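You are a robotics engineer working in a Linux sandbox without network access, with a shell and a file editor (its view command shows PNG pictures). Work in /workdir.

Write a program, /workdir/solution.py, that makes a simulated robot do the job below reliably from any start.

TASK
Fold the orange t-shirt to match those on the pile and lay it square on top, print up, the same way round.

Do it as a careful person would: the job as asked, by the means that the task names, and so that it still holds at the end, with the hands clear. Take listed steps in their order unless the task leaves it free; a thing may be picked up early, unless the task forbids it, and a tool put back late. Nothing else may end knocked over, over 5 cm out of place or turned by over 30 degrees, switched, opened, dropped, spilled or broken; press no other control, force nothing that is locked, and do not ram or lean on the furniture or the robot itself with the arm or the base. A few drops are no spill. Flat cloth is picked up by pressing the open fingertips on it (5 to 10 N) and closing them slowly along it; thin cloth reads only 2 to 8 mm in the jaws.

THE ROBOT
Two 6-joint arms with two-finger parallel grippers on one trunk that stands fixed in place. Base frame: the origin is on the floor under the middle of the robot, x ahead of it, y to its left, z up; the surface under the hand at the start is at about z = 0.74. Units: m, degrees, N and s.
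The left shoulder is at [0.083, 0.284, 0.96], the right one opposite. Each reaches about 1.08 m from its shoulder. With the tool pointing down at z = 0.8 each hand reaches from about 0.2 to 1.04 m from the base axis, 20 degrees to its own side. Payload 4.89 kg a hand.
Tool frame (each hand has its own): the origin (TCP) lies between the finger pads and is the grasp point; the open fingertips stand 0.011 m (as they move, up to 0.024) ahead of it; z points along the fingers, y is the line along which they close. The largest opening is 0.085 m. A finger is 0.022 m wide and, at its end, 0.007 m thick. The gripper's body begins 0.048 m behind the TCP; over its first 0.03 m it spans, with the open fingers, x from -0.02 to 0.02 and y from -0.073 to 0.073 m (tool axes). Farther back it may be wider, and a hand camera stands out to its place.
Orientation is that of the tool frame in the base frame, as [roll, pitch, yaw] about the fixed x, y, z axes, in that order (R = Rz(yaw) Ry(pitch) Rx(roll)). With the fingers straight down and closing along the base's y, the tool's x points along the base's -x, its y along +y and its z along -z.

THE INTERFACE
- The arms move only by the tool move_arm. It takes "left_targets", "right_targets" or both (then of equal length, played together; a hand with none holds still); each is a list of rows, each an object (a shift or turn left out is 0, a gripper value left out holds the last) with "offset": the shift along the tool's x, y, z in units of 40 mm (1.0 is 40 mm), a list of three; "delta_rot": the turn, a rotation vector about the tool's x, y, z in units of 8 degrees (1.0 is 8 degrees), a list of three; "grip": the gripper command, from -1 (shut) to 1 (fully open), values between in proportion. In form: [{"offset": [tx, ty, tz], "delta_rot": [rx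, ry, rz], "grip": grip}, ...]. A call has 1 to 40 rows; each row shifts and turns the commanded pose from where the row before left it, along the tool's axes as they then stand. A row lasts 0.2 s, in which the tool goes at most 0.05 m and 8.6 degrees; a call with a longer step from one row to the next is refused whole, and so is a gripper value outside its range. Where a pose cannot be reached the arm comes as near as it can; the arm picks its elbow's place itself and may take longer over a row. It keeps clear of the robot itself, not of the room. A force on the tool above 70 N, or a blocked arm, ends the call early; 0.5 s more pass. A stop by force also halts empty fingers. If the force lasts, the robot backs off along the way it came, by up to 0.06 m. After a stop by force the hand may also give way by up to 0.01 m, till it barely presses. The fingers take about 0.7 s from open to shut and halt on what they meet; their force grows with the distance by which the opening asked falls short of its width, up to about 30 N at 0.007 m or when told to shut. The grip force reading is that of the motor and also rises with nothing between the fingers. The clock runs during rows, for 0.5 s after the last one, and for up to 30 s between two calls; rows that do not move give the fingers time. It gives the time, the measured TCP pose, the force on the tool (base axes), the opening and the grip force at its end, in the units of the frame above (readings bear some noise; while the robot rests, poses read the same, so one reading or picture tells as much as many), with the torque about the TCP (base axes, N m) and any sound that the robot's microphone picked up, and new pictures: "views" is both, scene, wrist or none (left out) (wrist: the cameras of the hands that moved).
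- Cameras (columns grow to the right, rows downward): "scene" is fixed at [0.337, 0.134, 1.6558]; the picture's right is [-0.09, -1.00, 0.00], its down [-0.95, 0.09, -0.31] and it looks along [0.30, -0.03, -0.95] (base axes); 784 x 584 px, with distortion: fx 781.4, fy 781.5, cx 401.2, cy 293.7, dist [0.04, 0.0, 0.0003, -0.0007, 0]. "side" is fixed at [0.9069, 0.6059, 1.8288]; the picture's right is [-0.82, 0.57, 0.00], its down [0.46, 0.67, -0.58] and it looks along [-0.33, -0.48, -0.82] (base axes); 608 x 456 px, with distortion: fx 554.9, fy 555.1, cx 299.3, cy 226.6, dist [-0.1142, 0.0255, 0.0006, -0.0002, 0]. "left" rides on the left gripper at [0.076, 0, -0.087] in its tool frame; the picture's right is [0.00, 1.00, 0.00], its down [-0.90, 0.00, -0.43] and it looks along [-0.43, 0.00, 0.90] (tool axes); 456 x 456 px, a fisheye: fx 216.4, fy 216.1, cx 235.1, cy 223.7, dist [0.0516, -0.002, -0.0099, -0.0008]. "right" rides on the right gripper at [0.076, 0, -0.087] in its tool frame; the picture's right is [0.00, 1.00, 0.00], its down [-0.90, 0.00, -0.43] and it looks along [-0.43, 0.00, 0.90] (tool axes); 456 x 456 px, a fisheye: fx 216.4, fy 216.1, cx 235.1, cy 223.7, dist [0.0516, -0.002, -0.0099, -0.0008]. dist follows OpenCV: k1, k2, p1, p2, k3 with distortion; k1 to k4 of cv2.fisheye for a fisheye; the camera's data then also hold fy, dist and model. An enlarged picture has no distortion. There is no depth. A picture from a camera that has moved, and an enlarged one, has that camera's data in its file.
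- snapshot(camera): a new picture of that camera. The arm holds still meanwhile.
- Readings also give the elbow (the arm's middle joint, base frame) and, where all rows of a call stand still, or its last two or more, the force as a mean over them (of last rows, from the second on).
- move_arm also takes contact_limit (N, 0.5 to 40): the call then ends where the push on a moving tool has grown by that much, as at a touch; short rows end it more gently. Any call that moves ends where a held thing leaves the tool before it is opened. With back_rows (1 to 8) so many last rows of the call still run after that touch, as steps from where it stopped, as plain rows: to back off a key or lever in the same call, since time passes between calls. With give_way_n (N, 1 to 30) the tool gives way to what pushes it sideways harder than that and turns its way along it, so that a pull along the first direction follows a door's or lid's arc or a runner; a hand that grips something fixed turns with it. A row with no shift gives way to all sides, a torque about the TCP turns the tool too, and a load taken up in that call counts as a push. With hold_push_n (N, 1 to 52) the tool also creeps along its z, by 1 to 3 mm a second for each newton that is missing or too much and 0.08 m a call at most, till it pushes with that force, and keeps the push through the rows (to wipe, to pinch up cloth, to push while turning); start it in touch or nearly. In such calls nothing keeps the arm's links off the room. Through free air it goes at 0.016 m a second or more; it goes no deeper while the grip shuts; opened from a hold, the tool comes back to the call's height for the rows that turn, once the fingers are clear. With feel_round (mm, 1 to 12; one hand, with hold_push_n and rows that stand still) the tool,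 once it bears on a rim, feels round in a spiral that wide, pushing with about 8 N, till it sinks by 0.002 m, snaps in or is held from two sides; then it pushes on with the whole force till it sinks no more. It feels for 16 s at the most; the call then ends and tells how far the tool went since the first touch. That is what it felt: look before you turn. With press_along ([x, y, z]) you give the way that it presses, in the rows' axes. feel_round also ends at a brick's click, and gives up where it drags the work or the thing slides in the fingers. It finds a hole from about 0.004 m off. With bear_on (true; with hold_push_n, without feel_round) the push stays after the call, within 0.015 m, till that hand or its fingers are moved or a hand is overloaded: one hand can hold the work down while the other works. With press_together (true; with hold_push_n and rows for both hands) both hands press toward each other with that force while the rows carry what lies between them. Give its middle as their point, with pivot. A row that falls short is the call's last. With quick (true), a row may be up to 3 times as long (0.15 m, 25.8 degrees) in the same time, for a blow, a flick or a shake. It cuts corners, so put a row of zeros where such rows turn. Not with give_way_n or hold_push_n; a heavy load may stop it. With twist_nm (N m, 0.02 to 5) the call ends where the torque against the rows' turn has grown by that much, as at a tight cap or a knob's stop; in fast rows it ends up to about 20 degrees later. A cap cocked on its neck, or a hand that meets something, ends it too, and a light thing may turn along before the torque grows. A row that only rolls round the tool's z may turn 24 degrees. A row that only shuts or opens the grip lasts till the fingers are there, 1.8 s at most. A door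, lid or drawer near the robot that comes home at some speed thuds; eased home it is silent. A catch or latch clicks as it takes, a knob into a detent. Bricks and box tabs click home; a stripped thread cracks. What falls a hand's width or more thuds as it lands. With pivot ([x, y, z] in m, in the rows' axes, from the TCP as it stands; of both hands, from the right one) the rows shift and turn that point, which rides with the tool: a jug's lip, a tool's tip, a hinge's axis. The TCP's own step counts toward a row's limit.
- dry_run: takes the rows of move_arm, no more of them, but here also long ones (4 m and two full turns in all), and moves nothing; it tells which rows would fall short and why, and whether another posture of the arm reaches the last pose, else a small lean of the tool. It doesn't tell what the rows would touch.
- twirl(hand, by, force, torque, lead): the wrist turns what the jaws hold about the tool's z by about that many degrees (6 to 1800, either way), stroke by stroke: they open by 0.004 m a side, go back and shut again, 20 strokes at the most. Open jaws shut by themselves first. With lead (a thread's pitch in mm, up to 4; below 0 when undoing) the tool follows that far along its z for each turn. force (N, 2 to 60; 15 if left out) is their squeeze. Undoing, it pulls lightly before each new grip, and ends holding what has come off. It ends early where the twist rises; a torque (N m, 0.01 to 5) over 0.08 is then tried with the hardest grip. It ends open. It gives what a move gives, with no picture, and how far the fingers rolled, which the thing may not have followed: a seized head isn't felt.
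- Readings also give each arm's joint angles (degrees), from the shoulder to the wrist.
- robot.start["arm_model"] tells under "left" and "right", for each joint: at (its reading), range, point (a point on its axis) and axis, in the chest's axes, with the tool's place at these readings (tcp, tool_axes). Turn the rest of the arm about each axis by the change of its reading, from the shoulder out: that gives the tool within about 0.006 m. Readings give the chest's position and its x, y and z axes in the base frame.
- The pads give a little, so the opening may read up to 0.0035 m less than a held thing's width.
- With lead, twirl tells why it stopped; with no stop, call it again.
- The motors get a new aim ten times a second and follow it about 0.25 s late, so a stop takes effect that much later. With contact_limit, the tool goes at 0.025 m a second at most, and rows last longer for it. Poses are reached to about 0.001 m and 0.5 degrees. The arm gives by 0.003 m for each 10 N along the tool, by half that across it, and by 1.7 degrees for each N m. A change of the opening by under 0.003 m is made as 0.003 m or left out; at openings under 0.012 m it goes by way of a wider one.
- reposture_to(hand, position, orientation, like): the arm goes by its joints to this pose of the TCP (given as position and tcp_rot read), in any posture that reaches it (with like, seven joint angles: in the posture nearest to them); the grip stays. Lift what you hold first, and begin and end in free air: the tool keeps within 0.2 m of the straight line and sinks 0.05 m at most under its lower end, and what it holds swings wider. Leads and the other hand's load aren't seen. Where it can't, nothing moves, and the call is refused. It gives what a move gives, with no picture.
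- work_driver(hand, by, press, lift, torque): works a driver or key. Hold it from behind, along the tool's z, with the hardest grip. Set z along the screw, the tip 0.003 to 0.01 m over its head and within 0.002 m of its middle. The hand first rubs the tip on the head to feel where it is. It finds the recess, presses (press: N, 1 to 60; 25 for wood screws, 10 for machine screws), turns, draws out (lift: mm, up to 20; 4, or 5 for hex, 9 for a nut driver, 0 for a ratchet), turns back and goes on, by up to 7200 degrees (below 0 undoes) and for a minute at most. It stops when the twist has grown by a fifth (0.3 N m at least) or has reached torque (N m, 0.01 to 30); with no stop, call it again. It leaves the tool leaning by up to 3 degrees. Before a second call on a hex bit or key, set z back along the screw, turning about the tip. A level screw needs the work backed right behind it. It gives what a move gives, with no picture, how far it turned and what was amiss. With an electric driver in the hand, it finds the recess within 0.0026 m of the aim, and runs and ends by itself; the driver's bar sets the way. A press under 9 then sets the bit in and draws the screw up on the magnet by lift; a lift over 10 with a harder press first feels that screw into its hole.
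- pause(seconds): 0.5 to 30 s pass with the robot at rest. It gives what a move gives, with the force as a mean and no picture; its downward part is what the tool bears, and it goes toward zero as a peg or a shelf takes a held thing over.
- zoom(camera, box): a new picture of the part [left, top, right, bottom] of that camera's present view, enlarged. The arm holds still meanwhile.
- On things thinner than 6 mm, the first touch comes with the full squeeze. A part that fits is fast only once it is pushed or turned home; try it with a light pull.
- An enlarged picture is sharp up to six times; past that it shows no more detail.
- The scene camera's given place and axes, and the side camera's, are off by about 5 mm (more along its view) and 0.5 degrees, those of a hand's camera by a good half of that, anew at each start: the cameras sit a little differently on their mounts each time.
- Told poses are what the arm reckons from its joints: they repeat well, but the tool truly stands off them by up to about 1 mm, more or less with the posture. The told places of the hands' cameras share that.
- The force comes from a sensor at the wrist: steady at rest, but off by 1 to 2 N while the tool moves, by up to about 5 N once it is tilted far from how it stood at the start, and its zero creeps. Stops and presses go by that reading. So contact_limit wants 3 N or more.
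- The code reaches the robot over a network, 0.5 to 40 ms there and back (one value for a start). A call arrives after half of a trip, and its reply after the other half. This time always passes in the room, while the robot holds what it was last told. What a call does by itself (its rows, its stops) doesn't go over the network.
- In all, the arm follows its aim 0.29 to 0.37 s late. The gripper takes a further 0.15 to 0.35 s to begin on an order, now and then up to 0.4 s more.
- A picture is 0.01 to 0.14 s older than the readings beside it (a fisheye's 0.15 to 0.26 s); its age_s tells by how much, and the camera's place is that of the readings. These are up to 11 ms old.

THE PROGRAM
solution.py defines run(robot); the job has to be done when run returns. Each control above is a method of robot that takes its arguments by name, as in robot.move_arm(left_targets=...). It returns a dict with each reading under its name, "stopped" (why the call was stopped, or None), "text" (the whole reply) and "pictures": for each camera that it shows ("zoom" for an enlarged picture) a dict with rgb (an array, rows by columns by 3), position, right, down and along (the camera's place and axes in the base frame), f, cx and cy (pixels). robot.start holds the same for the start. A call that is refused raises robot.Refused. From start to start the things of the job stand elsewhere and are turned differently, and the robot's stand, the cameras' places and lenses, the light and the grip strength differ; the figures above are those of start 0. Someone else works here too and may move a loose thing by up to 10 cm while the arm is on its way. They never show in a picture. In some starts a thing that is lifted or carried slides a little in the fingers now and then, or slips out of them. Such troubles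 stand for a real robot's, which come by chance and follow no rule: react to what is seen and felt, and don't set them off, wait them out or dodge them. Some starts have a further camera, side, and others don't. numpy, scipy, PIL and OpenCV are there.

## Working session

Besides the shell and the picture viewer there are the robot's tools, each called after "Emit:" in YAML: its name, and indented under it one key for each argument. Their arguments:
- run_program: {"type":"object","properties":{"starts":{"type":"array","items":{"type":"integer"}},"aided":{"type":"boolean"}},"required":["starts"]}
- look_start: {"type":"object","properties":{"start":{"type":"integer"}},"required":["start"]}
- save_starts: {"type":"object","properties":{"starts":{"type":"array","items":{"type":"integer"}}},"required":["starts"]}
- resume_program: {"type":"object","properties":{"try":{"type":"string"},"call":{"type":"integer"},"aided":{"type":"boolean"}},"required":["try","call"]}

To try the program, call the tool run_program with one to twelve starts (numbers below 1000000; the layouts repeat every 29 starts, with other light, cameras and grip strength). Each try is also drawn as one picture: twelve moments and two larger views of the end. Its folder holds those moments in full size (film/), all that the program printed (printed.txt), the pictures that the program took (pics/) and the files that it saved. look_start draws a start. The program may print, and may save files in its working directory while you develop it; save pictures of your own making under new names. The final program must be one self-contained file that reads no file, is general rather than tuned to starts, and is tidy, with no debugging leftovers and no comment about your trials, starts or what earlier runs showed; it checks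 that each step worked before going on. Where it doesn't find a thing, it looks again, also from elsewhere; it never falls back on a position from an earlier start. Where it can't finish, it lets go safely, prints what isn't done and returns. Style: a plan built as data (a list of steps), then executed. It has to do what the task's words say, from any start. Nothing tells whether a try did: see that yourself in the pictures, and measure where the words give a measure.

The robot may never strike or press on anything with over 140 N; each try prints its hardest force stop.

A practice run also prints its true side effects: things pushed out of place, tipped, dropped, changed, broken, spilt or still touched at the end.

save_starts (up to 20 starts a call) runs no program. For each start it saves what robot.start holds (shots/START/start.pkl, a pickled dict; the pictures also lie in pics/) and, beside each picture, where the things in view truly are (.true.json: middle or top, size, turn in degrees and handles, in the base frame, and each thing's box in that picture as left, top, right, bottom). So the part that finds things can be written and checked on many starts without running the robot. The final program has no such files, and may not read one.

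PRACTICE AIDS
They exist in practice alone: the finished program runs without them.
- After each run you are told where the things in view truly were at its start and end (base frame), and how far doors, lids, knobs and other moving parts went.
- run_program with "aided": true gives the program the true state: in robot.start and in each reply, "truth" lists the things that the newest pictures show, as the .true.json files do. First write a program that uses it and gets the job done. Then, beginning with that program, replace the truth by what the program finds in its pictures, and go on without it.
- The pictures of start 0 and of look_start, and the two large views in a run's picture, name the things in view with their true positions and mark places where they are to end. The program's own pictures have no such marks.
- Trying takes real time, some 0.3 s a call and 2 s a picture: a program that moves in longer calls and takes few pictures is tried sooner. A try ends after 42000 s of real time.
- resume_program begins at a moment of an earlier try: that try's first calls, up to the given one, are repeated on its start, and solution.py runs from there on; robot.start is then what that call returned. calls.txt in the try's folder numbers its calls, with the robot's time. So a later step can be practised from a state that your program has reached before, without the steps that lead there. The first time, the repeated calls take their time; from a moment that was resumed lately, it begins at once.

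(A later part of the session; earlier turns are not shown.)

```bash
cd /workdir && cat src/a_motion.py
```

```text
"""Fold the loose t-shirt like those on the pile and lay it square on top of them.

The shirt is hung from a tip, spread, laid flat with its print down, folded at the
sides and at the hem, and turned over onto the pile. PLAN, at the end, lists the steps.
Units are metres and degrees, in the base frame.
"""
from dataclasses import dataclass
from typing import Callable, NamedTuple, Optional

import cv2
import numpy as np
from scipy import ndimage
from scipy.spatial.transform import Rotation

HANDS = ("left", "right")
SIDE = {"left": 1, "right": -1}
OTHER = {"left": "right", "right": "left"}
TABLE_Z = 0.74


class Setback(Exception):
    """A step didn't work. `resume` names the step to go on from, if not the usual one."""

    def __init__(self, what, resume=None):
        super().__init__(what)
        self.resume = resume


def unit(vector):
    return np.asarray(vector, float) / np.linalg.norm(vector)


def heading(direction):
    return np.degrees(np.arctan2(direction[1], direction[0]))


def direction_of(angle):
    return np.array([np.cos(np.radians(angle)), np.sin(np.radians(angle))])


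@dataclass(frozen=True)
class Frame:
    """Level shirt coordinates: v runs from the collar down, u across to the robot's left."""

    origin: np.ndarray
    angle: float

    @property
    def along(self):
        return direction_of(self.angle)

    @property
    def across(self):
        return direction_of(self.angle + np.copysign(90, self.along[0]))

    def at(self, u, v):
        return self.origin + np.multiply.outer(u, self.across) + np.multiply.outer(v, self.along)

    def coords(self, xy):
        return (xy - self.origin) @ self.across, (xy - self.origin) @ self.along


# ---------------------------------------------------------------- the arms

FULL_OPENING = 0.085
CAMERA_IN_TOOL = np.array([0.076, 0, -0.087])
MAX_STRETCH = 0.808     # of upper arm and forearm together, with a little to spare
MAX_LEAN = 80
ROW_SHIFT, ROW_TURN = 0.048, 8.4
ROWS_PER_CALL = 16


class Goal(NamedTuple):
    """Where a hand is to be at the end of a leg; what is None stays as it is."""

    position: Optional[np.ndarray] = None
    rotation: Optional[Rotation] = None
    opening: Optional[float] = None


def arm_base(hand):
    return np.array([0.06, SIDE[hand] * 0.42, 0.96])


def in_reach(hand, position, rotation):
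    fingers = rotation.apply([0, 0, 1])
    wrist = position - 0.242 * fingers - arm_base(hand)
    offset = np.degrees(np.arcsin(min(1, 0.134 / np.hypot(*wrist[:2]))))
    out = np.append(direction_of(heading(wrist) + SIDE[hand] * offset), 0)
    forearm_end = wrist - 0.0997 * unit(np.cross(fingers, [-out[1], out[0], 0]))
    return np.hypot(forearm_end @ out, forearm_end[2]) <= MAX_STRETCH


def pointing_down(yaw):
    return Rotation.from_euler("xyz", [180, 0, 180 + yaw], degrees=True)


def leaned(rotation, angle, towards):
    """The rotation, turned so that the fingers point `angle` towards a level direction."""
    axis = np.array([towards[1], -towards[0], 0])
    return Rotation.from_rotvec(np.radians(angle) * axis) * rotation


def closing_yaw(hand, direction):
    """The yaw that shuts the jaws along a level line, with the camera on the outer side."""
    usual = -60 * SIDE[hand]
    return (heading(direction) - usual) % 180 - 90 + usual


def fingertip(opening):
    """How far the fingertips stand ahead of the TCP."""
    return np.interp(opening, [0, 0.02, 0.04, 0.06, 0.085], [0.0242, 0.0243, 0.0228, 0.019, 0.011])


def lowest_part(rotation, opening):
    """How far the hand reaches down below its TCP."""
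    corners = np.array([[0.011, opening / 2 + 0.007, fingertip(opening)], [0.02, 0.073, -0.048]])
    up = rotation.inv().apply([0, 0, 1])
    return np.max(corners[:, :2] @ np.abs(up[:2]) - corners[:, 2] * up[2])


def holding(hand, xy, z, rotation, floor=TABLE_Z):
    """The goal that has the fingertips at a place, leaning out as far as the reach asks."""
    outward = unit(xy - arm_base(hand)[:2])
    for lean in range(0, MAX_LEAN + 1, 2):
        turned = leaned(rotation, lean, outward)
        position = np.append(xy, z) - turned.apply([0, 0, fingertip(0)])
        position[2] = max(position[2], floor + 0.003 + lowest_part(turned, 0.03))
        if in_reach(hand, position, turned):
            return Goal(position, turned)
    return None


def parked(hand):
    return Goal(np.array([0.45, SIDE[hand] * 0.52, 1.15]), pointing_down(0), FULL_OPENING)


def viewing(hand, xy, height):
    """The goal that has the hand's camera over a place, leaning out as far as the reach asks."""
    outward = unit(xy - arm_base(hand)[:2])
    for lean in range(0, MAX_LEAN + 1, 3):
        tilt = leaned(Rotation.identity(), lean, outward)
        rotation = tilt * pointing_down(0)
        position = np.append(xy, TABLE_Z) + tilt.apply([0, 0, height]) - rotation.apply(CAMERA_IN_TOOL)
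        if in_reach(hand, position, rotation):
            return Goal(position, rotation, FULL_OPENING)
    return None


class Arms:
    """Moves the hands through goals in the base frame."""

    def __init__(self, robot):
        self.robot = robot
        self.reading = robot.start
        self.aim = {hand: self.measured(hand) for hand in HANDS}

    def measured(self, hand):
        rotation = Rotation.from_euler("xyz", self.reading[hand + "_tcp_rot"], degrees=True)
        return Goal(np.array(self.reading[hand + "_position"], float), rotation)

    def tip(self, hand):
        return self.aim[hand].position + self.aim[hand].rotation.apply([0, 0, fingertip(0)])

    def opening(self, hand):
        return self.reading[hand + "_gripper_width"]

    def shifted(self, hand, shift):
        return Goal(self.aim[hand].position + shift)

    def raised(self, hand, height):
        """A goal that much higher, drawn back along the fingers where the reach asks."""
        position, rotation, _ = self.aim[hand]
        position = position + [0, 0, height]
        inward = unit(arm_base(hand) - position) * [1, 1, 0]
        for _ in range(30):
            if in_reach(hand, position, rotation):
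                break
            position = position + 0.005 * inward
        return Goal(position)

    def rows(self, legs):
        """Each hand's rows for the legs, and the goals at which they end."""
        hands = [hand for hand in HANDS if any(hand in leg for leg in legs)]
        rows = {hand: [] for hand in hands}
        now = {hand: self.aim[hand] for hand in hands}
        for leg in legs:
            moves, count = {}, leg.get("rows", 1)
            for hand in hands:
                goal = leg.get(hand, Goal())
                if goal is None:
                    raise Setback(f"the {hand} hand can't reach where it has to go")
                start, turned, _ = now[hand]
                shift = np.zeros(3) if goal.position is None else goal.position - start
                turn = Rotation.identity() if goal.rotation is None else turned.inv() * goal.rotation
                moves[hand] = shift, turn.as_rotvec(), goal.opening
                size = max(np.linalg.norm(shift) / ROW_SHIFT, np.degrees(turn.magnitude()) / ROW_TURN)
                count = max(count, int(np.ceil(size / leg.get("pace", 1) - 1e-6)))
            for hand, (shift, turn, opening) in moves.items():
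                start, turned, _ = now[hand]
                for _ in range(count):
                    row = {"offset": (turned.inv().apply(shift) / count / 0.04).tolist(),
                           "delta_rot": (np.degrees(turn) / count / 8).tolist()}
                    if opening is not None:
                        row["grip"] = 2 * opening / FULL_OPENING - 1
                    rows[hand].append(row)
                    turned = turned * Rotation.from_rotvec(turn / count)
                now[hand] = Goal(start + shift, turned)
        return rows, now

    def move(self, *legs, **options):
        """Play legs, each {hand: Goal}, with "rows" (at least so many) and "pace" (up to 3).

        Tells whether a contact_limit ended the move; any other stop is a setback.
        """
        rows, ends = self.rows(legs)
        if any(leg.get("pace", 1) > 1 for leg in legs):
            options["quick"] = True
        count = len(next(iter(rows.values())))
        size = int(np.ceil(count / np.ceil(count / ROWS_PER_CALL)))
        for first in range(0, count, size):
            targets = {hand + "_targets": rows[hand][first:first + size] for hand in rows}
            try:
                self.reading = self.robot.move_arm(**targets, **options)
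                stop = self.reading["stopped"]
            except self.robot.Refused as refusal:
                self.reading = self.robot.pause(seconds=0.5)
                stop = f"a move was refused: {refusal}"
            if stop:
                self.aim.update({hand: self.measured(hand) for hand in rows})
                if "contact_limit" in options and "force" in stop:
                    return True
                raise Setback(stop)
        for hand, end in ends.items():
            in_the_air = end.position[2] > TABLE_Z + 0.1
            self.aim[hand] = end._replace(position=self.measured(hand).position) if in_the_air else end
        return False

    def check_grip(self, hands):
        empty = [hand for hand in hands if self.opening(hand) < 0.0004]
        if empty:
            raise Setback(f"no cloth in the {' and the '.join(empty)} hand")

    def park(self, hands=HANDS):
        """Take the hands up and out to their sides, open."""
        self.move({hand: self.raised(hand, max(0, 0.92 - self.tip(hand)[2])) for hand in hands},
                  {**{hand: parked(hand) for hand in hands}, "pace": 2})


@dataclass
class Bite:
    """A pinch: where the jaws meet, the line they shut along, and how much cloth lies there."""

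    point: np.ndarray
    line: np.ndarray
    opening: float = 0.035
    thickness: float = 0.0
    other_lines: tuple = ()


def bite_goal(hand, bite):
    """The goal with both open fingertips on the cloth, leaning about their line if need be."""
    for lean in range(0, 43, 3):
        for line in (bite.line, *bite.other_lines):
            towards = np.array([-line[1], line[0]])
            towards *= np.sign(towards @ (bite.point - arm_base(hand)[:2]))
            rotation = leaned(pointing_down(closing_yaw(hand, line)), lean, towards)
            position = np.append(bite.point, 0) - rotation.apply([0, 0, fingertip(bite.opening)])
            position[2] = TABLE_Z + bite.thickness + lowest_part(rotation, bite.opening)
            if in_reach(hand, position + [0, 0, 0.01], rotation):
                return Goal(position, rotation, bite.opening)
    raise Setback(f"the cloth lies out of the {hand} hand's reach")


def pinch(arms, bites):
    """Press the open fingertips on the cloth and shut them along it. Gives the hands' yaws."""
    goals = {hand: bite_goal(hand, bite) for hand, bite in bites.items()}

    def above(height):
        return {hand: goal._replace(position=goal.position - goal.rotation.apply([0, 0, height]))
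                for hand, goal in goals.items()}

    arms.move({**above(0.11), "pace": 2})
    arms.move(above(0.015), goals, {hand: Goal() for hand in goals},
              {hand: Goal(opening=0.013 + 2 * bites[hand].thickness) for hand in goals})
    grown = {hand: fingertip(0) - fingertip(bite.opening) for hand, bite in bites.items()}
    arms.move({hand: arms.shifted(hand, [0, 0, grown[hand] + 0.0005])._replace(opening=0) for hand in goals},
              {hand: Goal(opening=0) for hand in goals})
    arms.check_grip(goals)
    return {hand: closing_yaw(hand, goal.rotation.apply([0, 1, 0])) for hand, goal in goals.items()}


def let_go(arms, hands, opening=0.035):
    """Open the jaws and draw them up out of the cloth."""
    arms.move({hand: Goal(opening=opening) for hand in hands},
              {hand: arms.raised(hand, 0.09) for hand in hands})
```

```bash
cd /workdir && cat src/b_sight.py
```

```text
# ---------------------------------------------------------------- the pictures

# Half the outline of the flat shirt, as (u, v) from the middle between the neck's ends.
NECK, SHOULDER = (0.053, 0.0), (0.147, 0.045)
CUFF_TOP, CUFF_LOW = (0.267, 0.122), (0.208, 0.213)
ARMPIT, HEM = (0.169, 0.190), (0.168, 0.468)
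DIAGONAL = np.hypot(CUFF_TOP[0] + HEM[0], HEM[1] - CUFF_TOP[1])


def outline(*corners, spacing=0.01):
    """Points along a run of the shirt's edge and along its mirror image, as arrays u and v."""
    runs = [np.linspace(a, b, max(2, int(np.hypot(*np.subtract(a, b)) / spacing)), endpoint=False)
            for a, b in zip(corners, corners[1:])]
    u, v = np.vstack(runs).T
    return np.array([np.r_[u, -u], np.r_[v, v]])


COLLAR_EDGE = outline((0, 0.008), NECK, (0.11, 0.027))
SIDE_EDGE = outline((HEM[0], 0.25), (HEM[0], 0.44))
HEM_EDGE = outline((0.09, HEM[1]), (0, HEM[1]))
SLEEVE_EDGE = outline(SHOULDER, CUFF_TOP, CUFF_LOW, ARMPIT)
LOWER_EDGE = np.hstack([SIDE_EDGE, outline((0.15, HEM[1]), (0, HEM[1]))])


def one_side(edge, side):
    return edge[:, side * edge[0] > 0]


def project(picture, points):
    """Column and row of points in a hand camera's fisheye picture, and their angle off its axis."""
    rays = points - np.asarray(picture["position"])
    x, y, z = (rays @ np.asarray(picture[axis]) for axis in ("right", "down", "along"))
    radius = np.hypot(x, y) + 1e-9
    angle = np.arctan2(radius, z)
    scale = angle * np.polyval([*picture["dist"][::-1], 1], angle ** 2) / radius
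    return picture["f"] * x * scale + picture["cx"], picture["fy"] * y * scale + picture["cy"], angle


class Map:
    """A hand camera's picture redrawn as a square map of the level plane at height z."""

    def __init__(self, picture, middle, half, z, cell=0.002):
        self.picture, self.z, self.cell = picture, z, cell
        self.corner = np.asarray(middle, float) - half
        count = int(2 * half / cell)
        self.xy = self.corner + cell * np.indices((count, count)).transpose(1, 2, 0)
        column, row, angle = project(picture, np.dstack([self.xy, np.full((count, count), z)]))
        right, down = (column - picture["cx"]) / picture["f"], (row - picture["cy"]) / picture["f"]
        clear_of_fingers = (down < 0.11) | (down < 0.45) & (np.abs(right) < 0.27)
        self.seen = (angle < 1.02) & (row > 1) & clear_of_fingers
        image = cv2.GaussianBlur(np.asarray(picture["rgb"], np.float32), (0, 0), 0.6)
        self.rgb = cv2.remap(image, column.astype(np.float32), row.astype(np.float32), cv2.INTER_LINEAR)
        red, green, blue = self.rgb.transpose(2, 0, 1)
        self.redness = (red - blue) / (red + green + blue + 20)
        self.orange = self.seen & (self.redness > 0.17) & (green > blue)

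    def sample(self, layer, xy):
        cells = np.moveaxis((xy - self.corner) / self.cell, -1, 0)
        values = ndimage.map_coordinates(layer, cells.reshape(2, -1), output=float, order=1, mode="nearest")
        return values.reshape(cells.shape[1:])

    def inside(self, points):
        """The cells within the convex hull of some points."""
        hull = cv2.convexHull(np.round((points - self.corner) / self.cell)[:, ::-1].astype(np.int32))
        return cv2.fillConvexPoly(np.zeros(self.seen.shape, np.uint8), hull, 1) > 0

    def cover(self, xy, z):
        """The cells that a convex thing hides, from the map's plane up to height z."""
        camera = np.asarray(self.picture["position"])
        top = camera[:2] + (xy - camera[:2]) * (camera[2] - self.z) / (camera[2] - z)
        return self.inside(np.vstack([xy, top]))


class Patch:
    """The biggest patch of cloth in a map, among the allowed cells."""

    def __init__(self, plane, allowed=True):
        self.plane = plane
        orange = ndimage.binary_opening(plane.orange & allowed)
        labels, count = ndimage.label(ndimage.binary_fill_holes(ndimage.binary_closing(orange, iterations=2)))
        sizes = np.bincount(labels.ravel())[1:] * plane.cell ** 2
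        if count == 0 or sizes.max() < 0.008:
            raise Setback("the shirt isn't to be seen")
        self.mask = labels == sizes.argmax() + 1
        self.area = sizes.max()
        self.print_area = np.sum(ndimage.binary_erosion(self.mask, iterations=3) & ~orange) * plane.cell ** 2
        self.points = plane.xy[self.mask]
        self.middle = self.points.mean(axis=0)
        depth = ndimage.distance_transform_edt(self.mask) - ndimage.distance_transform_edt(~self.mask)
        self.depth_map = (depth - 0.5 * np.sign(depth)) * plane.cell

    def depth(self, xy):
        """How far points lie inside the cloth's edge; below zero outside it."""
        return self.plane.sample(self.depth_map, xy)

    def edge(self, near, outward, within=0.04):
        """Where the cloth ends on a line through a point; None if it doesn't end nearby."""
        line = near + np.outer(np.arange(-within, within, 0.001), outward)
        inside = self.depth(line) > 0
        ends = np.flatnonzero(inside[:-1] & ~inside[1:])
        return line[ends[np.argmin(np.abs(ends - len(line) / 2))]] if len(ends) else None

    def tip(self, distances):
        """The tip where a measure of the cloth's points is greatest, and the way in from it."""
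        point = self.points[distances > distances.max() - 0.003].mean(axis=0)
        nearby = self.points[np.linalg.norm(self.points - point, axis=1) < 0.05]
        return point, unit(nearby.mean(axis=0) - point)

    def fit(self, guess, edge, shift=0.06, turn=20):
        """The frame near a guess that lays the shirt's edge on the cloth's, and the mean misfit."""
        u, v = edge
        for _ in range(4):
            steps = np.linspace(-1, 1, 9)
            pivot = guess.at(0, v.mean())
            shifts = shift * np.dstack(np.meshgrid(steps, steps)).reshape(-1, 2)
            frames = [Frame(pivot - v.mean() * direction_of(angle), angle) for angle in guess.angle + turn * steps]
            points = np.array([frame.at(u, v) for frame in frames])[:, None] + shifts[None, :, None]
            misfit = np.minimum(np.abs(self.depth(points)), max(0.015, shift / 2)).mean(axis=2)
            i, j = np.unravel_index(misfit.argmin(), misfit.shape)
            guess, shift, turn = Frame(frames[i].origin + shifts[j], frames[i].angle), shift / 3, turn / 3
        return guess, misfit.min()

    def misfit(self, frame, edge):
        """How far the cloth's edge lies from a piece of the shirt's, on average."""
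        return np.abs(self.depth(frame.at(*edge))).mean()

    def sides(self, frame, v):
        """The least and the greatest u of the cloth at about v."""
        us, vs = frame.coords(self.points)
        us = us[np.abs(vs - v) < 0.006]
        if not len(us):
            raise Setback("the shirt is shorter than it should be")
        return us.min(), us.max()

    def ends(self, frame, u):
        """The least and the greatest v of the cloth at about u."""
        us, vs = frame.coords(self.points)
        vs = vs[np.abs(us - u) < 0.006]
        if not len(vs):
            raise Setback("the shirt is narrower than it should be")
        return vs.min(), vs.max()


def print_pattern(angle, cell):
    """How pale the chest is round the print's gear, with the text towards `angle`."""
    count = int(0.1 / cell)
    xy = cell * (np.indices((2 * count + 1,) * 2).transpose(1, 2, 0) - count)
    u, v = Frame(np.zeros(2), angle).coords(xy)
    text = (np.abs(v - 0.052) < 0.008) & (np.abs(u) < 0.042) | (np.abs(v - 0.074) < 0.008) & (np.abs(u) < 0.061)
    pale = ndimage.gaussian_filter((np.hypot(u, v) < 0.034) + 0.6 * text, 0.003 / cell)
    chest = (np.abs(u) < 0.08) & (np.hypot(u, v) < 0.095)
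    pale = (pale - pale[chest].mean()) * chest
    return (pale / np.sum(pale ** 2)).astype(np.float32)


def find_print(plane, angles):
    """The frame at the gear of the print that matches best, and how well it does (about 1)."""
    pale = np.where(plane.seen, np.clip(1 - plane.redness / 0.4, 0, 1), 1).astype(np.float32)
    ringed = ndimage.uniform_filter(plane.orange.astype(np.float32), int(0.15 / plane.cell)) > 0.5
    best = Frame(plane.corner, 0.0), 0.0
    for angle in angles:
        match = cv2.filter2D(pale, -1, print_pattern(angle, plane.cell)) * ringed
        if match.max() > best[1]:
            best = Frame(plane.xy[np.unravel_index(match.argmax(), match.shape)], angle), match.max()
    return best


@dataclass
class Pile:
    """The pile: the frame at its middle, its size and the height of its top."""

    frame: Frame
    width: float
    length: float
    top: float

    def corners(self, margin=0.0):
        return self.frame.at(np.array([1, 1, -1, -1]) * (self.width / 2 + margin),
                             np.array([1, -1, -1, 1]) * (self.length / 2 + margin))

    def distance(self, xy):
        u, v = self.frame.coords(xy)
        return np.hypot(np.maximum(np.abs(u) - self.width / 2, 0), np.maximum(np.abs(v) - self.length / 2, 0))


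def locate_pile(pictures):
    """The frame at the gear on the pile and its height, from the pictures of both hands."""
    guess = TABLE_Z + 0.06
    found = [find_print(Map(picture, (0.65, 0), 0.75, guess, 0.005), range(0, 360, 10)) for picture in pictures]
    (gear, match), seen_from = max(zip(found, pictures), key=lambda pair: pair[0][1])
    if match < 0.5:
        raise Setback("the pile isn't to be seen")
    spots = [find_print(Map(picture, gear.origin, 0.2, guess), gear.angle + np.arange(-8, 9, 4))[0].origin
             for picture in pictures]
    cameras = [np.asarray(picture["position"]) for picture in pictures]
    slopes = [(spot - camera[:2]) / (camera[2] - guess) for spot, camera in zip(spots, cameras)]
    apart = slopes[0] - slopes[1]
    rise = (spots[0] - spots[1]) @ apart / (apart @ apart)
    return Frame(spots[0] - rise * slopes[0], gear.angle), guess + rise


def measure_pile(picture, near, top):
    """The pile as a picture from above shows it, near where it was thought to be."""
    gear, match = find_print(Map(picture, near.origin, 0.24, top), near.angle + np.arange(-30, 31, 3))
    if match < 0.5:
        raise Setback("the pile isn't where it was")
    gear, _ = find_print(Map(picture, gear.origin, 0.13, top, 0.001), gear.angle + np.arange(-3, 3.1, 1))
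    plane = Map(picture, gear.origin, 0.2, top - 0.015)
    u, v = gear.coords(plane.xy)
    cloth = Patch(plane, (np.abs(u) < 0.14) & (np.abs(v) < 0.16))
    right, left = np.median([cloth.sides(gear, v) for v in np.linspace(-0.08, 0.04, 7)], axis=0)
    collar, fold = np.median([cloth.ends(gear, u) for u in np.linspace(-0.06, 0.06, 7)], axis=0)
    return Pile(Frame(gear.at((left + right) / 2, (collar + fold) / 2), gear.angle), left - right, fold - collar, top)


def find_table(pictures, on_it):
    """The table's least and greatest (x, y): the first long straight edges round a point on it."""
    cell = 0.004
    planes = [Map(picture, on_it, 1.2, TABLE_Z, cell) for picture in pictures]
    middle = len(planes[0].seen) // 2
    bounds = np.array([on_it - 1.2, on_it + 1.2])
    for axis, width in ((0, 0.45), (1, 0.15)):
        band = slice(middle - int(width / cell), middle + int(width / cell))
        contrast = 0
        for plane in planes:
            bare = plane.seen & ~ndimage.binary_dilation(plane.orange, iterations=12)
            image = np.moveaxis(np.where(bare[..., None], np.log(plane.rgb + 10), np.nan), axis, 0)[:, band]
            step = np.ma.masked_invalid(np.roll(image, 1, axis=0) - np.roll(image, -1, axis=0))
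            typical = np.abs(np.ma.median(step, axis=1).filled(0)) * (step.count(axis=1) > 30)
            contrast = np.maximum(contrast, typical.max(axis=1))
        for end, way in enumerate((-1, 1)):
            edges = np.flatnonzero(contrast[middle::way] > 0.1)
            if len(edges):
                bounds[end, axis] = on_it[axis] + way * (edges[0] + 1) * cell
    return bounds
```

```bash
cd /workdir && cat src/c_job.py
```

```text
# ---------------------------------------------------------------- the job

SIZE_TOLERANCE = 0.025
TWIST, BACK, TURN_HEIGHT, PULL_HEIGHT, MERGE, CORNER_V, SLEEVE_V = 40, 0.1, 0.11, 0.08, False, 0.43, 0.145


class Job:
    """What is known of the table, the pile and the shirt."""

    def __init__(self, robot):
        self.robot = robot
        self.arms = Arms(robot)
        self.table = None       # its least and greatest (x, y)
        self.pile = None
        self.work = None        # the frame in which the shirt is to be folded
        self.shirt = None       # the frame in which it was last seen
        self.spot = None        # its middle
        self.first_tip = None   # a bite chosen for the next start from a tip
        self.pile_hand, self.free_hand = HANDS

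    def look(self, hand, xy, height):
        """A picture from one hand's camera, with the other hand out of the way."""
        self.arms.move({hand: viewing(hand, xy, height), OTHER[hand]: parked(OTHER[hand]), "pace": 2},
                       {hand: Goal()})
        return self.picture(hand)

    def picture(self, hand):
        return self.robot.snapshot(camera=hand)["pictures"][hand]

    def cloth(self, picture, xy, z=TABLE_Z + 0.004):
        """The loose shirt in a picture."""
        plane = Map(picture, xy, 0.45, z)
        patch = Patch(plane, ~plane.cover(self.pile.corners(0.012), self.pile.top))
        self.spot = patch.middle
        return patch

    def see(self, xy, height=0.52, z=TABLE_Z + 0.004):
        return self.cloth(self.look(self.free_hand, xy, height), xy, z)

    def see_pile(self, near, top):
        self.pile = measure_pile(self.look(self.pile_hand, near.origin, 0.42), near, top)


def held(frame, span, v, z, yaws, **more):
    """A leg with the fingertips of both hands level, `span` apart across a frame."""
    return {**{hand: holding(hand, frame.at(SIDE[hand] * span / 2, v), z, pointing_down(yaws[hand]))
               for hand in HANDS}, **more}


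def pull_taut(arms, frame, most):
    """Draw the hands apart until the cloth between them is taut. Gives the span to keep."""
    def apart(by):
        return {hand: arms.shifted(hand, np.append(SIDE[hand] * by / 2 * frame.across, 0)) for hand in HANDS}

    def span():
        return np.linalg.norm(arms.tip("left") - arms.tip("right"))

    arms.move(apart(most - span()), contact_limit=3)
    arms.check_grip(HANDS)
    return span() - 0.008


def arc(hand, start, end, yaw, land, points=8):
    """The goals that carry a pinched edge over a fold, to `land` above the table."""
    goals = []
    for part in np.linspace(0, 1, points + 1)[1:]:
        way = (1 - np.cos(np.pi * part)) / 2
        rise = 0.45 * np.sin(np.pi * part) + 0.55 * (1 - abs(2 * way - 1))
        z = TABLE_Z + part * land + 0.85 * rise * np.linalg.norm(end - start) / 2
        goals.append(holding(hand, start + way * (end - start), z, pointing_down(yaw)))
    return goals


def choose_work_frame(table, pile, free_hand):
    """Where the flat shirt lies on the table, clear of the pile and best within reach.

    Its collar points the other way than those on the pile, as it is turned over at the end.
    """
    rows = ((0, 0.1), (0.12, 0.27), (0.27, 0.27), (0.42, 0.27), (HEM[1], HEM[0]))
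    u, v = np.array([(u, v) for v, half in rows for u in np.linspace(-half, half, 5)]
                    + [(0.31 * SIDE[free_hand], 0.16)]).T
    necks = np.dstack(np.meshgrid(np.arange(0.25, 1, 0.01), np.arange(-0.45, 0.45, 0.01))).reshape(-1, 1, 2)
    straight = 0 if pile.frame.along[0] < 0 else 180
    best, least = None, np.inf
    for turn in range(-20, 21, 5):
        frame = Frame(np.zeros(2), straight + turn)
        points = necks + frame.at(u, v)
        off_table = np.maximum(table[0] - points, points - table[1]).max(axis=(1, 2))
        cost = 40 * np.maximum(off_table + 0.025, 0) + 10 * np.maximum(off_table + 0.08, 0) ** 2
        cost += 20 * np.maximum(0.08 - pile.distance(points).min(axis=1), 0) + 0.002 * abs(turn)
        for hand in HANDS:
            bites = necks + frame.at(SIDE[hand] * np.array([0.08, 0.08, 0]), np.array([0, HEM[1], 0.16]))
            reach = np.linalg.norm(bites - arm_base(hand)[:2], axis=2)
            cost += np.sum(12 * (reach - np.clip(reach, 0.42, 0.86)) ** 2 + 0.5 * (reach - 0.65) ** 2, axis=1)
        if cost.min() < least:
            best, least = Frame(necks[cost.argmin(), 0], frame.angle), cost.min()
    return best


def survey(job):
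    """Find the pile, the table and the loose shirt, and choose where to work."""
    job.arms.move({hand: Goal(np.array([0.55, SIDE[hand] * 0.35, 1.3]), pointing_down(0), FULL_OPENING)
                   for hand in HANDS}, {"left": Goal()})
    pictures = {hand: job.picture(hand) for hand in HANDS}
    gear, top = locate_pile(list(pictures.values()))
    job.pile_hand, job.free_hand = HANDS if gear.origin[1] > 0 else HANDS[::-1]
    job.see_pile(gear, top)
    job.cloth(pictures[job.free_hand], np.array([0.65, 0]))
    job.table = find_table(pictures.values(), (gear.origin + job.spot) / 2)
    job.table[1, 0] = min(job.table[1, 0], job.table[0, 0] + 0.75)
    job.work = choose_work_frame(job.table, job.pile, job.free_hand)


def take_tip(job):
    """Pinch the tip that sticks out farthest."""
    hand = job.free_hand
    if job.first_tip is None:
        cloth = job.see(job.spot, 0.45)
        offsets = cloth.points - cloth.middle
        tip, inward = cloth.tip(np.linalg.norm(offsets, axis=1) + 0.2 * SIDE[hand] * offsets[:, 1])
        job.first_tip = Bite(tip + 0.014 * inward, inward)
    bite, job.first_tip = job.first_tip, None
    pinch(job.arms, {hand: bite})


def take_opposite_tip(job):
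    """Hang the shirt from the held tip, trail it onto the table and pinch its far end."""
    arms, hand, other = job.arms, job.free_hand, job.pile_hand
    down = pointing_down(closing_yaw(hand, job.work.across) + TWIST)

    def over(u, height):
        return {hand: holding(hand, job.work.at(SIDE[hand] * u, 0.16), TABLE_Z + height, down)}

    landing = job.work.at(-SIDE[hand] * 0.08, 0.16)
    arms.move({hand: arms.raised(hand, 0.2)}, over(-0.25, 0.62))
    arms.move(over(-0.19, 0.56), over(0.1, 0.47), over(0.37, 0.24))
    arms.check_grip([hand])
    arms.move({other: viewing(other, landing, 0.36), "pace": 2.5}, {other: Goal()})
    cloth = job.cloth(job.picture(other), landing)
    tip, inward = cloth.tip(np.linalg.norm(cloth.points - arms.tip(hand)[:2], axis=1))
    pinch(arms, {other: Bite(tip + 0.014 * inward, inward)})


def stretch(job, v):
    """Lift the shirt by its two tips and draw it taut, as far out along v as the arms reach."""
    arms, work = job.arms, job.work
    yaws = {hand: closing_yaw(hand, work.across) for hand in HANDS}
    z = TABLE_Z + 0.39
    while v > 0.3 and not all(held(work, 0.54, v, z, yaws).values()):
        v -= 0.01
    arms.move({hand: arms.raised(hand, 0.12) for hand in HANDS}, held(work, 0.47, v, z, yaws))
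    return pull_taut(arms, work, DIAGONAL + 0.02), v, yaws


def spread(job):
    """Draw the stretched shirt down onto the table, and change the second hand to the next tip."""
    arms, work, hand = job.arms, job.work, job.pile_hand
    span, _, yaws = stretch(job, 0.05)
    arms.move(*[held(work, span - slack, v, TABLE_Z + height, yaws)
                for v, height, slack in ((0.14, 0.305, 0), (0.39, 0.07, 0), (0.42, 0.016, 0.012))])
    arms.check_grip(HANDS)
    let_go(arms, [hand])
    middle = work.at(SIDE[hand] * 0.08, 0.24)
    arms.move({hand: viewing(hand, middle, 0.45), "pace": 2.5}, {hand: Goal()})
    cloth = job.cloth(job.picture(hand), middle)
    distances = np.linalg.norm(cloth.points - arms.tip(job.free_hand)[:2], axis=1)
    distances *= work.coords(cloth.points)[1] < 0.42 - 0.2
    if distances.max() < 0.44:
        raise Setback("the shirt hasn't come open")
    tip, inward = cloth.tip(distances)
    pinch(arms, {hand: Bite(tip + 0.014 * inward, inward)})
    body, _ = cloth.fit(Frame(work.at(0, 0.42 + 0.135), work.angle + 180), LOWER_EDGE)
    if cloth.misfit(body, LOWER_EDGE) < 0.008:
        return "spread the shirt"


def lay_out(job):
    """Hold the shirt by both sleeves and lay it out, hem first. Backing up lays the collar ahead."""
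    arms, work = job.arms, job.work
    span, start, yaws = stretch(job, 0.45)
    path = ((start - 0.1, 0.305, 0), (0.122 - BACK, TURN_HEIGHT, 0), (0.122 - 0.3 * BACK, 0.55 * TURN_HEIGHT, 0),
            (0.122, 0.016, 0.012))
    arms.move(*[held(work, span - slack, v, TABLE_Z + height, yaws) for v, height, slack in path])
    arms.check_grip(HANDS)
    let_go(arms, HANDS)


def pull_straight(job):
    """Pinch the hem's corners and draw the slack out of the shirt."""
    arms, work = job.arms, job.work
    cloth = job.see(work.at(0, 0.2))
    if cloth.print_area > 0.004:
        raise Setback("the shirt lies with its print up")
    us, vs = work.coords(cloth.points)
    corners = {hand: cloth.tip((vs + 0.6 * SIDE[hand] * us) * (vs > vs.max() - 0.07))[0] for hand in HANDS}
    span = np.linalg.norm(corners["left"] - corners["right"])
    if abs(span - 2 * HEM[0]) > 0.05:
        raise Setback("the hem doesn't lie open")
    job.yaws = pinch(arms, {hand: Bite(corner - 0.012 * SIDE[hand] * work.across - 0.02 * work.along, work.across)
                            for hand, corner in corners.items()})
    start, end = vs.max() - 0.02, HEM[1]
    arms.move(*[held(work, span - 0.024, start + part * (end - start), TABLE_Z + height, job.yaws)
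                for part, height in ((0.2, 0.5 * PULL_HEIGHT), (0.6, PULL_HEIGHT), (1, 0.014))])
    arms.check_grip(HANDS)
    if MERGE:
        fold_in(job, work, job.pile.width + 0.005, 0.012)
    else:
        let_go(arms, HANDS)


def check_flat(job):
    """See that the shirt lies flat with its print down."""
    job.seen = cloth = job.see(job.work.at(0, 0.23))
    edges = [COLLAR_EDGE, one_side(SLEEVE_EDGE, 1), one_side(SLEEVE_EDGE, -1), HEM_EDGE]
    job.shirt, _ = cloth.fit(job.work, np.hstack(edges))
    if cloth.print_area > 0.002:
        raise Setback("the shirt lies with its print up")
    if max(cloth.misfit(job.shirt, edge) for edge in edges) > 0.02:
        raise Setback("the shirt doesn't lie flat")


def fold_in(job, frame, width, land, hands=HANDS):
    """Carry what the hands hold at the sides over to its mirror image in that side's crease."""
    arms = job.arms
    for hand in hands:
        start = arms.tip(hand)[:2]
        u, v = frame.coords(start)
        end = frame.at(SIDE[hand] * width - u, v)
        arms.move(*[{hand: goal} for goal in arc(hand, start, end, job.yaws[hand], land)])
        arms.check_grip([hand])
        arms.move({hand: Goal(opening=0.035)}, {hand: arms.raised(hand, 0.09)},
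                  {hand: arms.shifted(hand, np.append(SIDE[hand] * 0.22 * frame.across, 0.12)), "pace": 2})


def fold_corners(job):
    """Fold the hem's corners in."""
    shirt = job.shirt
    bites = {}
    for hand in HANDS:
        u = max(SIDE[hand] * np.array(job.seen.sides(shirt, CORNER_V)))
        if u > job.pile.width / 2 + 0.035:
            bites[hand] = Bite(shirt.at(SIDE[hand] * (u - 0.011), CORNER_V), shirt.across)
    if bites:
        job.yaws = pinch(job.arms, bites)
        fold_in(job, shirt, job.pile.width + 0.005, 0.012, bites)


def fold_sleeves(job):
    """Draw each sleeve over to the middle, so that its side of the shirt folds in behind it."""
    shirt = job.shirt
    bites = {}
    for hand in HANDS:
        u = max(SIDE[hand] * np.array(job.seen.sides(shirt, SLEEVE_V))) - 0.015
        bites[hand] = Bite(shirt.at(SIDE[hand] * u, SLEEVE_V), shirt.across)
    job.yaws = pinch(job.arms, bites)
    fold_in(job, shirt, job.pile.width + 0.025, 0.014)


def check_strip(job):
    """See that the sides are folded in evenly."""
    shirt = job.shirt
    job.seen = job.see(shirt.at(0, 0.23), z=TABLE_Z + 0.008)
    vs = np.linspace(0.07, 0.42, 8)
    sides = np.array([job.seen.sides(shirt, v) for v in vs])
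    slope, offset = np.polyfit(vs, sides.mean(axis=1), 1)
    job.shirt = Frame(shirt.at(offset, 0), heading(shirt.along + slope * shirt.across))
    log('     sides', _r(sides.T))
    if np.max(np.abs(np.ptp(sides, axis=1) - job.pile.width)) > 0.045:
        raise Setback("the sides aren't folded in evenly")


def fold_hem(job):
    """Lay the hem over onto the shoulders."""
    arms, shirt, cloth = job.arms, job.shirt, job.seen
    collar = np.mean([cloth.ends(shirt, u)[0] for u in (-0.06, -0.05, 0.05, 0.06)])
    bites, ends = {}, {}
    for hand in HANDS:
        u = SIDE[hand] * (max(SIDE[hand] * np.array(cloth.sides(shirt, collar + 0.43))) - 0.025)
        point = shirt.at(u, cloth.ends(shirt, u)[1] - 0.015)
        outward = unit(point - arm_base(hand)[:2])
        bites[hand] = Bite(point, shirt.along, 0.04, 0.002, (np.array([-outward[1], outward[0]]),))
        ends[hand] = shirt.at(SIDE[hand] * abs(u), collar + 0.04)
    yaws = pinch(arms, bites)
    arcs = [arc(hand, bites[hand].point, ends[hand], yaws[hand], 0.022) for hand in HANDS]
    arms.move(*[dict(zip(HANDS, goals)) for goals in zip(*arcs)])
    arms.check_grip(HANDS)
    let_go(arms, HANDS)


def take_bundle(job):
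    """Pinch all the layers at the two corners of the collar end."""
    shirt = job.shirt
    job.see_pile(job.pile.frame, job.pile.top)
    cloth = job.see(shirt.at(0, 0.12), 0.4, TABLE_Z + 0.012)
    right, left = np.median([cloth.sides(shirt, v) for v in np.linspace(0.06, 0.19, 5)], axis=0)
    collar, fold = np.median([cloth.ends(shirt, u) for u in np.linspace(-0.06, 0.06, 7)], axis=0)
    if max(abs(left - right - job.pile.width), abs(fold - collar - job.pile.length)) > SIZE_TOLERANCE:
        raise Setback("the folded shirt isn't the size of those on the pile")
    job.shirt = shirt = Frame(shirt.at((left + right) / 2, collar), shirt.angle)
    job.span, job.length = left - right - 0.056, fold - collar
    bites = {}
    for hand in HANDS:
        u = SIDE[hand] * job.span / 2
        bites[hand] = Bite(shirt.at(u, cloth.ends(shirt, u)[0] + 0.02), shirt.along, 0.06, 0.003)
    job.yaws = deep_pinch(job.arms, bites)


def stack(job):
    """Turn the folded shirt over like a page, carry it to the pile and lay it on top."""
    arms, shirt, pile, span = job.arms, job.shirt, job.pile, job.span
    hanging = job.length - 0.02
    turn = (pile.frame.angle - shirt.angle) % 360 - 180
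    yaws = {hand: yaw + turn for hand, yaw in job.yaws.items()}
    top, fold = pile.top + 0.01, pile.length / 2
    arms.move(held(shirt, span, 0.08, 0.89, job.yaws), held(shirt, span, 0.2, 0.99, job.yaws),
              held(shirt, span, 0.22, top + hanging + 0.04, job.yaws))
    arms.move(held(pile.frame, span, fold + 0.005, top + hanging + 0.04, yaws), {"left": Goal()})
    arms.check_grip(HANDS)
    arms.move(held(pile.frame, span, fold + 0.005, top + hanging, yaws),
              held(pile.frame, span, 0.03, top + 0.135, yaws),
              held(pile.frame, span, -0.05, top + 0.075, yaws),
              held(pile.frame, span, 0.02 - fold, top + 0.018, yaws))
    let_go(arms, HANDS, 0.06)


def check_stack(job):
    """See that the shirt lies square on the pile with its print up."""
    job.look(job.pile_hand, job.pile.frame.origin, 0.42)
    job.arms.park()


class Step(NamedTuple):
    name: str
    act: Callable
    resume: str     # the step to go on from when this one fails


PLAN = [
    Step("survey the table", survey, "survey the table"),
    Step("take a tip", take_tip, "take a tip"),
    Step("take the opposite tip", take_opposite_tip, "take a tip"),
    Step("spread the shirt", spread, "take a tip"),
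    Step("lay it out", lay_out, "take a tip"),
    Step("pull it straight", pull_straight, "take a tip"),
    Step("see that it lies flat", check_flat, "take a tip"),
    Step("fold the corners in", fold_corners, "take a tip"),
    Step("fold the sleeves in", fold_sleeves, "take a tip"),
    Step("see that the sides are even", check_strip, "take a tip"),
    Step("fold the hem up", fold_hem, "take a tip"),
    Step("take the folded shirt", take_bundle, "take a tip"),
    Step("lay it on the pile", stack, "take a tip"),
    Step("check the pile", check_stack, "take a tip"),
]
MAX_SETBACKS = 8


def put_down(job):
    """Lay down whatever is held, on the free part of the table, and take the hands away."""
    arms = job.arms
    holders = [hand for hand in HANDS if arms.opening(hand) < 0.02]
    if holders:
        let_go(arms, holders)
    arms.park()


def run(robot):
    job = Job(robot)
    names = [step.name for step in PLAN]
    index = setbacks = 0
    while index < len(PLAN):
        step = PLAN[index]
        try:
            again = step.act(job)
            index = names.index(again) if again else index + 1
        except Setback as setback:
            print(f"Couldn't {step.name}: {setback}.")
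            put_down(job)
            setbacks += 1
            if setbacks > MAX_SETBACKS:
                print("Not done: " + ", ".join(names[index:]) + ".")
                return
            index = names.index(setback.resume or step.resume)
    print("The shirt is folded and lies on the pile.")
```

```bash
cd /workdir && cat src/v1.py src/emuflat.py src/z_dev.py dev/build.py dev/go.py dev/maps.py dev/big.py dev/strips.py; nproc; free -g
```

```text
DEEP='a'
def deep_pinch(arms,bites):
    if DEEP=='a': return pinch(arms,bites)
    log('     deep',DEEP,{h:_r(b.point) for h,b in bites.items()})
    G={h:bite_goal(h,b) for h,b in bites.items()}; yaws={h:closing_yaw(h,b.line) for h,b in bites.items()}
    if DEEP=='b':
        def g(h,w,dz=0.0):
            b=bites[h]; inner=b.point+0.022*b.line; tilt=np.interp(w,[0.02,0.06],[6,8]); R=leaned(G[h].rotation,tilt,b.line)
            p=np.append(inner-w/2*b.line,0)-R.apply([0,0,fingertip(w)]); p[2]=TABLE_Z-0.002+lowest_part(R,w)+dz
            return Goal(p,R,w)
        arms.move({**{h:g(h,0.06,0.11) for h in HANDS},'pace':2})
        arms.move({h:g(h,0.06,0.025) for h in HANDS},{h:g(h,0.06) for h in HANDS},{h:Goal() for h in HANDS})
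        arms.move(*[{h:g(h,w) for h in HANDS} for w in (0.05,0.04,0.03,0.02)])
        arms.move({h:arms.shifted(h,[0,0,0.003])._replace(opening=0) for h in HANDS},{h:Goal(opening=0) for h in HANDS})
    if DEEP=='c':
        up=lambda d:{h:g._replace(position=g.position+[0,0,d]) for h,g in G.items()}
        arms.move({**up(0.11),'pace':2}); arms.move(up(0.03),up(0.012))
        arms.move({'rows':3,**{h:Goal() for h in HANDS}},*[{h:Goal(opening=w) for h in HANDS} for w in (0.045,0.03,0.015,0)],hold_push_n=10)
        arms.aim.update({h:arms.aim[h]._replace(position=arms.measured(h).position) for h in HANDS})
    arms.check_grip(HANDS)
    return yaws


def place(job):
    survey(job); c=job.robot.r.c; w=job.work; up=V.get('up')
    fr=Frame(w.at(0,0.42),w.angle+180) if up else w
    s=np.sign(fr.along[0])*(1 if up else -1)
    xy=fr.at(s*c.uv[:,0],c.uv[:,1]); z=0.003+c.face*0.00125*(1 if up else -1)
    c.x[:,:2]=xy-[0.6,0]; c.x[:,2]=z; c.v[:]=0; job.robot.r.calm=0; job.shirt=fr; job.pulls=0
    job.seen=job.see(w.at(0,.22))
    if V['first']=='lay it out': pinch(job.arms,{h:Bite(w.at(SIDE[h]*.253,.125),w.across) for h in HANDS})
    return V['first']


# ---- development only
import time as _t, pickle as _pk
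_LOG=open('log.txt','w'); _T0=_t.time(); _N=[0,0]
def log(*a): print(*a,file=_LOG,flush=True)
def _r(x,n=3): return np.round(np.asarray(x,float),n).tolist()
class _Rob:
    def __init__(s,r): s.r=r; s.start=r.start; s.Refused=r.Refused; s.t=0; s.near=False
    def __getattr__(s,k):
        f=getattr(s.r,k)
        def g(**kw):
            if k=='move_arm' and V.get('views') and _STEP[0] not in ('survey','check_stack') and s.near: kw['views']='both' if _STEP[0] in V['views'] else 'scene'
            d=f(**kw); _N[0]+=1
            if k=='move_arm':
                s.near=any(d[h+'_gripper_width']<.07 for h in HANDS)
                if kw.get('views') and _STEP[0] in V.get('side',()) and 'side' in s.start['pictures']: s.r.snapshot(camera='side'); _N[0]+=1
            if k=='move_arm':
                s.t=d['time']; hs=[h for h in HANDS if h+'_targets' in kw]
                log(f"#{_N[0]} [{_t.time()-_T0:.0f}] t={d['time']:.1f} n={len(kw[hs[0]+'_targets'])}",*[f"{h[0].upper()} {_r(d[h+'_position'])} F{_r(d[h+'_wrist_force'],0)} w{d[h+'_gripper_width']*1e3:.1f}/{d[h+'_grasp_force']:.0f}" for h in hs],(d['stopped'] or '')[:70])
                for x in d['text'].split('\n'):
                    if x and not x.startswith(('left','right','chest','time','stopped','done','truth')): log('     >',x[:200])
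            else: log(f'#{_N[0]} {k} {kw}')
            for t in d.get('truth') or []:
                if t['name']=='orange t-shirt' and k=='snapshot': log('     tee',t['own_corners'],t['neck'],t['top_z'])
            return d
        return g
_MAPS=[]
def _save(plane,name,pts=(),mask=None):
    im=(plane.rgb*(0.45+0.55*plane.seen[...,None])).astype('u1').copy()
    if mask is not None: cv2.drawContours(im,cv2.findContours(mask.astype('u1'),cv2.RETR_LIST,cv2.CHAIN_APPROX_NONE)[0],-1,(255,255,0),1)
    for P,c in pts:
        for p in np.reshape(P,(-1,2)): cv2.circle(im,tuple(int(round(x)) for x in ((p-plane.corner)/plane.cell)[::-1]),1 if len(np.reshape(P,(-1,2)))>4 else 3,c,-1)
    im=np.ascontiguousarray(im[::-1,::-1]); cv2.imwrite(name,im[...,::-1])
_cloth=Job.cloth
def _c(self,*a,**k):
    p=_cloth(self,*a,**k); p.name=f'm{_N[0]:03d}_{_STEP[0]}.png'; p.pts=[]; _MAPS[:]=[p]; _save(p.plane,p.name); log('     area %.4f print %.4f'%(p.area,p.print_area),_r(p.middle)); return p
Job.cloth=_c
_fit=Patch.fit
def _f(self,guess,edge,*a,**k):
    fr,m=_fit(self,guess,edge,*a,**k); log('     fit',_r(guess.origin),round(guess.angle),'->',_r(fr.origin),round(fr.angle,1),'misfit %.4f'%m)
    if hasattr(self,'pts') and m<getattr(self,'best',9): self.best=m; self.pts=[(fr.at(*edge),(0,255,0))]; _save(self.plane,self.name,self.pts)
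    return fr,m
Patch.fit=_f
_mis=Patch.misfit
def _m(self,fr,edge):
    m=_mis(self,fr,edge); log('     misfit %.4f n=%d'%(m,edge.shape[1])); return m
Patch.misfit=_m
_pinch=pinch
def pinch(arms,bites,*a,**k):
    log('     bites',{h:(_r(b.point),round(heading(b.line))) for h,b in bites.items()})
    if _MAPS: p=_MAPS[0]; p.pts+=[(b.point,(0,255,255)) for b in bites.values()]; _save(p.plane,p.name,p.pts)
    return _pinch(arms,bites,*a,**k)
_STEP=['']; V={}
def _wrap(f):
    def g(job):
        _STEP[0]=f.__name__; log('==',f.__name__); _N[1]+=1
        if job.robot.t>V.get('tmax',400) or f.__name__==V.get('stop'): raise SystemExit
        try: r=f(job)
        except Setback as e:
            log('SETBACK',f.__name__,e,e.resume)
            if not any(x in str(e) for x in V.get('lenient',())): raise
            r=None
        if f.__name__=='survey': log('     work',_r(job.work.origin),job.work.angle,'table',_r(job.table),'pile',_r(job.pile.frame.origin),round(job.pile.frame.angle),_r([job.pile.width,job.pile.length,job.pile.top]))
        return r
    return g
_run=run
def run(robot):
    global MAX_SETBACKS
    V.update(KEYS.get(str(round(float(robot.start['pictures']['scene']['position'][0]),4)),KEYS.get('*',{}))); log('variant',V)
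    MAX_SETBACKS=V.get('setbacks',MAX_SETBACKS); globals().update({k:v for k,v in V.items() if k.isupper()})
    PLAN[:]=[s._replace(act=_wrap(globals()[V.get(s.act.__name__,s.act.__name__)])) for s in PLAN]
    try: _run(_Rob(robot))
    except SystemExit: log('cut')
    except Exception:
        import traceback; log(traceback.format_exc()); print('CRASH')
"""build.py OUT 'dict of start->variant' [extra files]"""
import sys,pickle,os
def source(variants,extra=()):
    K={}
    for n,v in variants.items():
        if n=='*': K[n]=v; continue
        st=pickle.load(open(f'/workdir/shots/{n}/start.pkl','rb')); k=str(round(float(st['pictures']['scene']['position'][0]),4)); assert k not in K; K[k]={**variants.get('*',{}),**v}
    return ''.join(open(f'/workdir/src/{f}.py').read() for f in ('a_motion','b_sight','c_job',*extra,'z_dev'))+f'KEYS={K!r}\n'
if __name__=='__main__': open('/workdir/solution.py','w').write(source(eval(sys.argv[1]),sys.argv[2:]))
"""go.py 'variant' start[:paramset] ... : whole program in the emulator"""
import sys,os; sys.path.insert(0,'/workdir/dev'); os.environ['OMP_NUM_THREADS']='1'
import numpy as np, cv2, emu, build, shutil, io, contextlib
P=[dict(B=1e-5,mu=0.3,mut=0.35),dict(B=6e-6,mu=0.45,mut=0.5,drag=2.5),dict(B=2e-5,mu=0.5,mut=0.6),dict(B=3.5e-6,mu=0.45,mut=0.5,drag=2.5,damp=1.0)]
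def job(a):
    n,k,*x=a.split(':'); n,k=int(n),int(k); d=f'/tmp/e/{n}_{k}'+''.join(x).replace('=','').replace(',','_'); shutil.rmtree(d,True); os.makedirs(d); os.chdir(d)
    V={**eval(sys.argv[1]),**eval(f'dict({"".join(x)})')}; r=emu.Robot(n,aided=True,params=P[k],heap=20); g={}; o=io.StringIO()
    with contextlib.redirect_stdout(o):
        exec(build.source({'*':V},V.get('extra',())),g); g['run'](r)
    X=r.c.pts()[:,:2]-r.pl[-1]['centre'][:2]; L=X@emu.Rz(r.pl[-1]['yaw'])[:2,:2]; r.frame('end'); r.sheet(d+'/film.jpg',6)
    return f'{a} awake {r.awake:.0f} t {r.t:.0f} box {np.r_[L.min(0),L.max(0)].round(3)}\n'+o.getvalue()
if __name__=='__main__':
    import multiprocessing as mp
    with mp.Pool(2) as p:
        for x in p.imap(job,sys.argv[2:]): print(x,flush=True)
"""maps.py ROUND [cols] [size] [starts..]: the maps of each try in a row"""
import sys,glob,cv2,numpy as np,os
R=sys.argv[1]; cols=int(sys.argv[2]); S=int(sys.argv[3]); rows=[]; pat=os.environ.get('PAT','m*.png'); crop=int(os.environ.get('CROP',45))
ds=[glob.glob(f'/workdir/runs/{R}_start{n}')[0] for n in sys.argv[4:]] or sorted(glob.glob(f'/workdir/runs/{R}_start*'),key=lambda s:int(s.split('start')[1]))
ims=[]
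for d in ds:
    F=sorted(sum([glob.glob(d+'/'+p) for p in pat.split(',')],[])); F=[f for f in F if 'survey' not in f]; row=[]
    for f in F[:cols if not os.environ.get('FLOW') else None]:
        im=cv2.imread(f); im=cv2.resize(im[crop:-crop or None,crop:-crop or None],(S,S),interpolation=cv2.INTER_AREA if S<360 else cv2.INTER_CUBIC); cv2.putText(im,d.split('start')[1]+' '+os.path.basename(f)[1:-4],(2,12),0,.42,(0,255,255),1); row.append(im)
    ims+=row if os.environ.get('FLOW') else row+[np.zeros((S,S,3),'u1')]*(cols-len(row))
ims+=[ims[0]*0]*(-len(ims)%cols)
cv2.imwrite('/workdir/view/a.jpg',np.vstack([np.hstack(ims[i:i+cols]) for i in range(0,len(ims),cols)]),[1,85])
"""big.py cols size half file...: maps re-centred on the cloth, enlarged"""
import sys,glob,cv2,numpy as np
cols,S,H=int(sys.argv[1]),int(sys.argv[2]),int(float(sys.argv[3])/.002); ims=[]
for p in sys.argv[4:]:
  for f in sorted(glob.glob('/workdir/runs/'+p)):
    im=cv2.imread(f); m=(im[...,2].astype(int)-im[...,0]>50).astype('u1'); n,l,st,c=cv2.connectedComponentsWithStats(m); k=1+np.argmin(np.hypot(*(c[1:]-225).T)+1e3*(st[1:,4]<2500)); x,y=st[k,0]+st[k,2]/2,st[k,1]+st[k,3]/2
    o=cv2.resize(cv2.getRectSubPix(im,(2*H,2*H),(float(x),float(y))),(S,S),interpolation=cv2.INTER_CUBIC); cv2.putText(o,f.split('start')[1].replace('/m',' ')[:-4],(2,13),0,.45,(0,255,255),1); ims.append(o)
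ims+=[ims[0]*0]*(-len(ims)%cols)
cv2.imwrite('/workdir/view/a.jpg',np.vstack([np.hstack(ims[i:i+cols]) for i in range(0,len(ims),cols)]),[1,85])
import cv2,glob,numpy as np,sys
n=int(sys.argv[1]); rows=[]
for p in sys.argv[2:]:
  for f in sorted(glob.glob('/tmp/e/'+p+'/film.jpg')):
    im=cv2.imread(f); T=[im[r:r+260,c:c+300].copy() for r in range(0,im.shape[0],260) for c in range(0,1800,300) if im[r+5:r+255,c+10:c+290].mean()>25][-n:]
    cv2.putText(T[0],f.split('/')[3],(3,250),0,.45,(0,255,255),1); rows.append(np.hstack(T+[T[0]*0]*(n-len(T))))
im=np.vstack(rows); k=min(1,1700/im.shape[1]); cv2.imwrite('/workdir/view/a.jpg',cv2.resize(im,None,fx=k,fy=k,interpolation=cv2.INTER_AREA))
2
               total        used        free      shared  buff/cache   available
Mem:               3           0           3           0           0           3
Swap:              0           0           0
```

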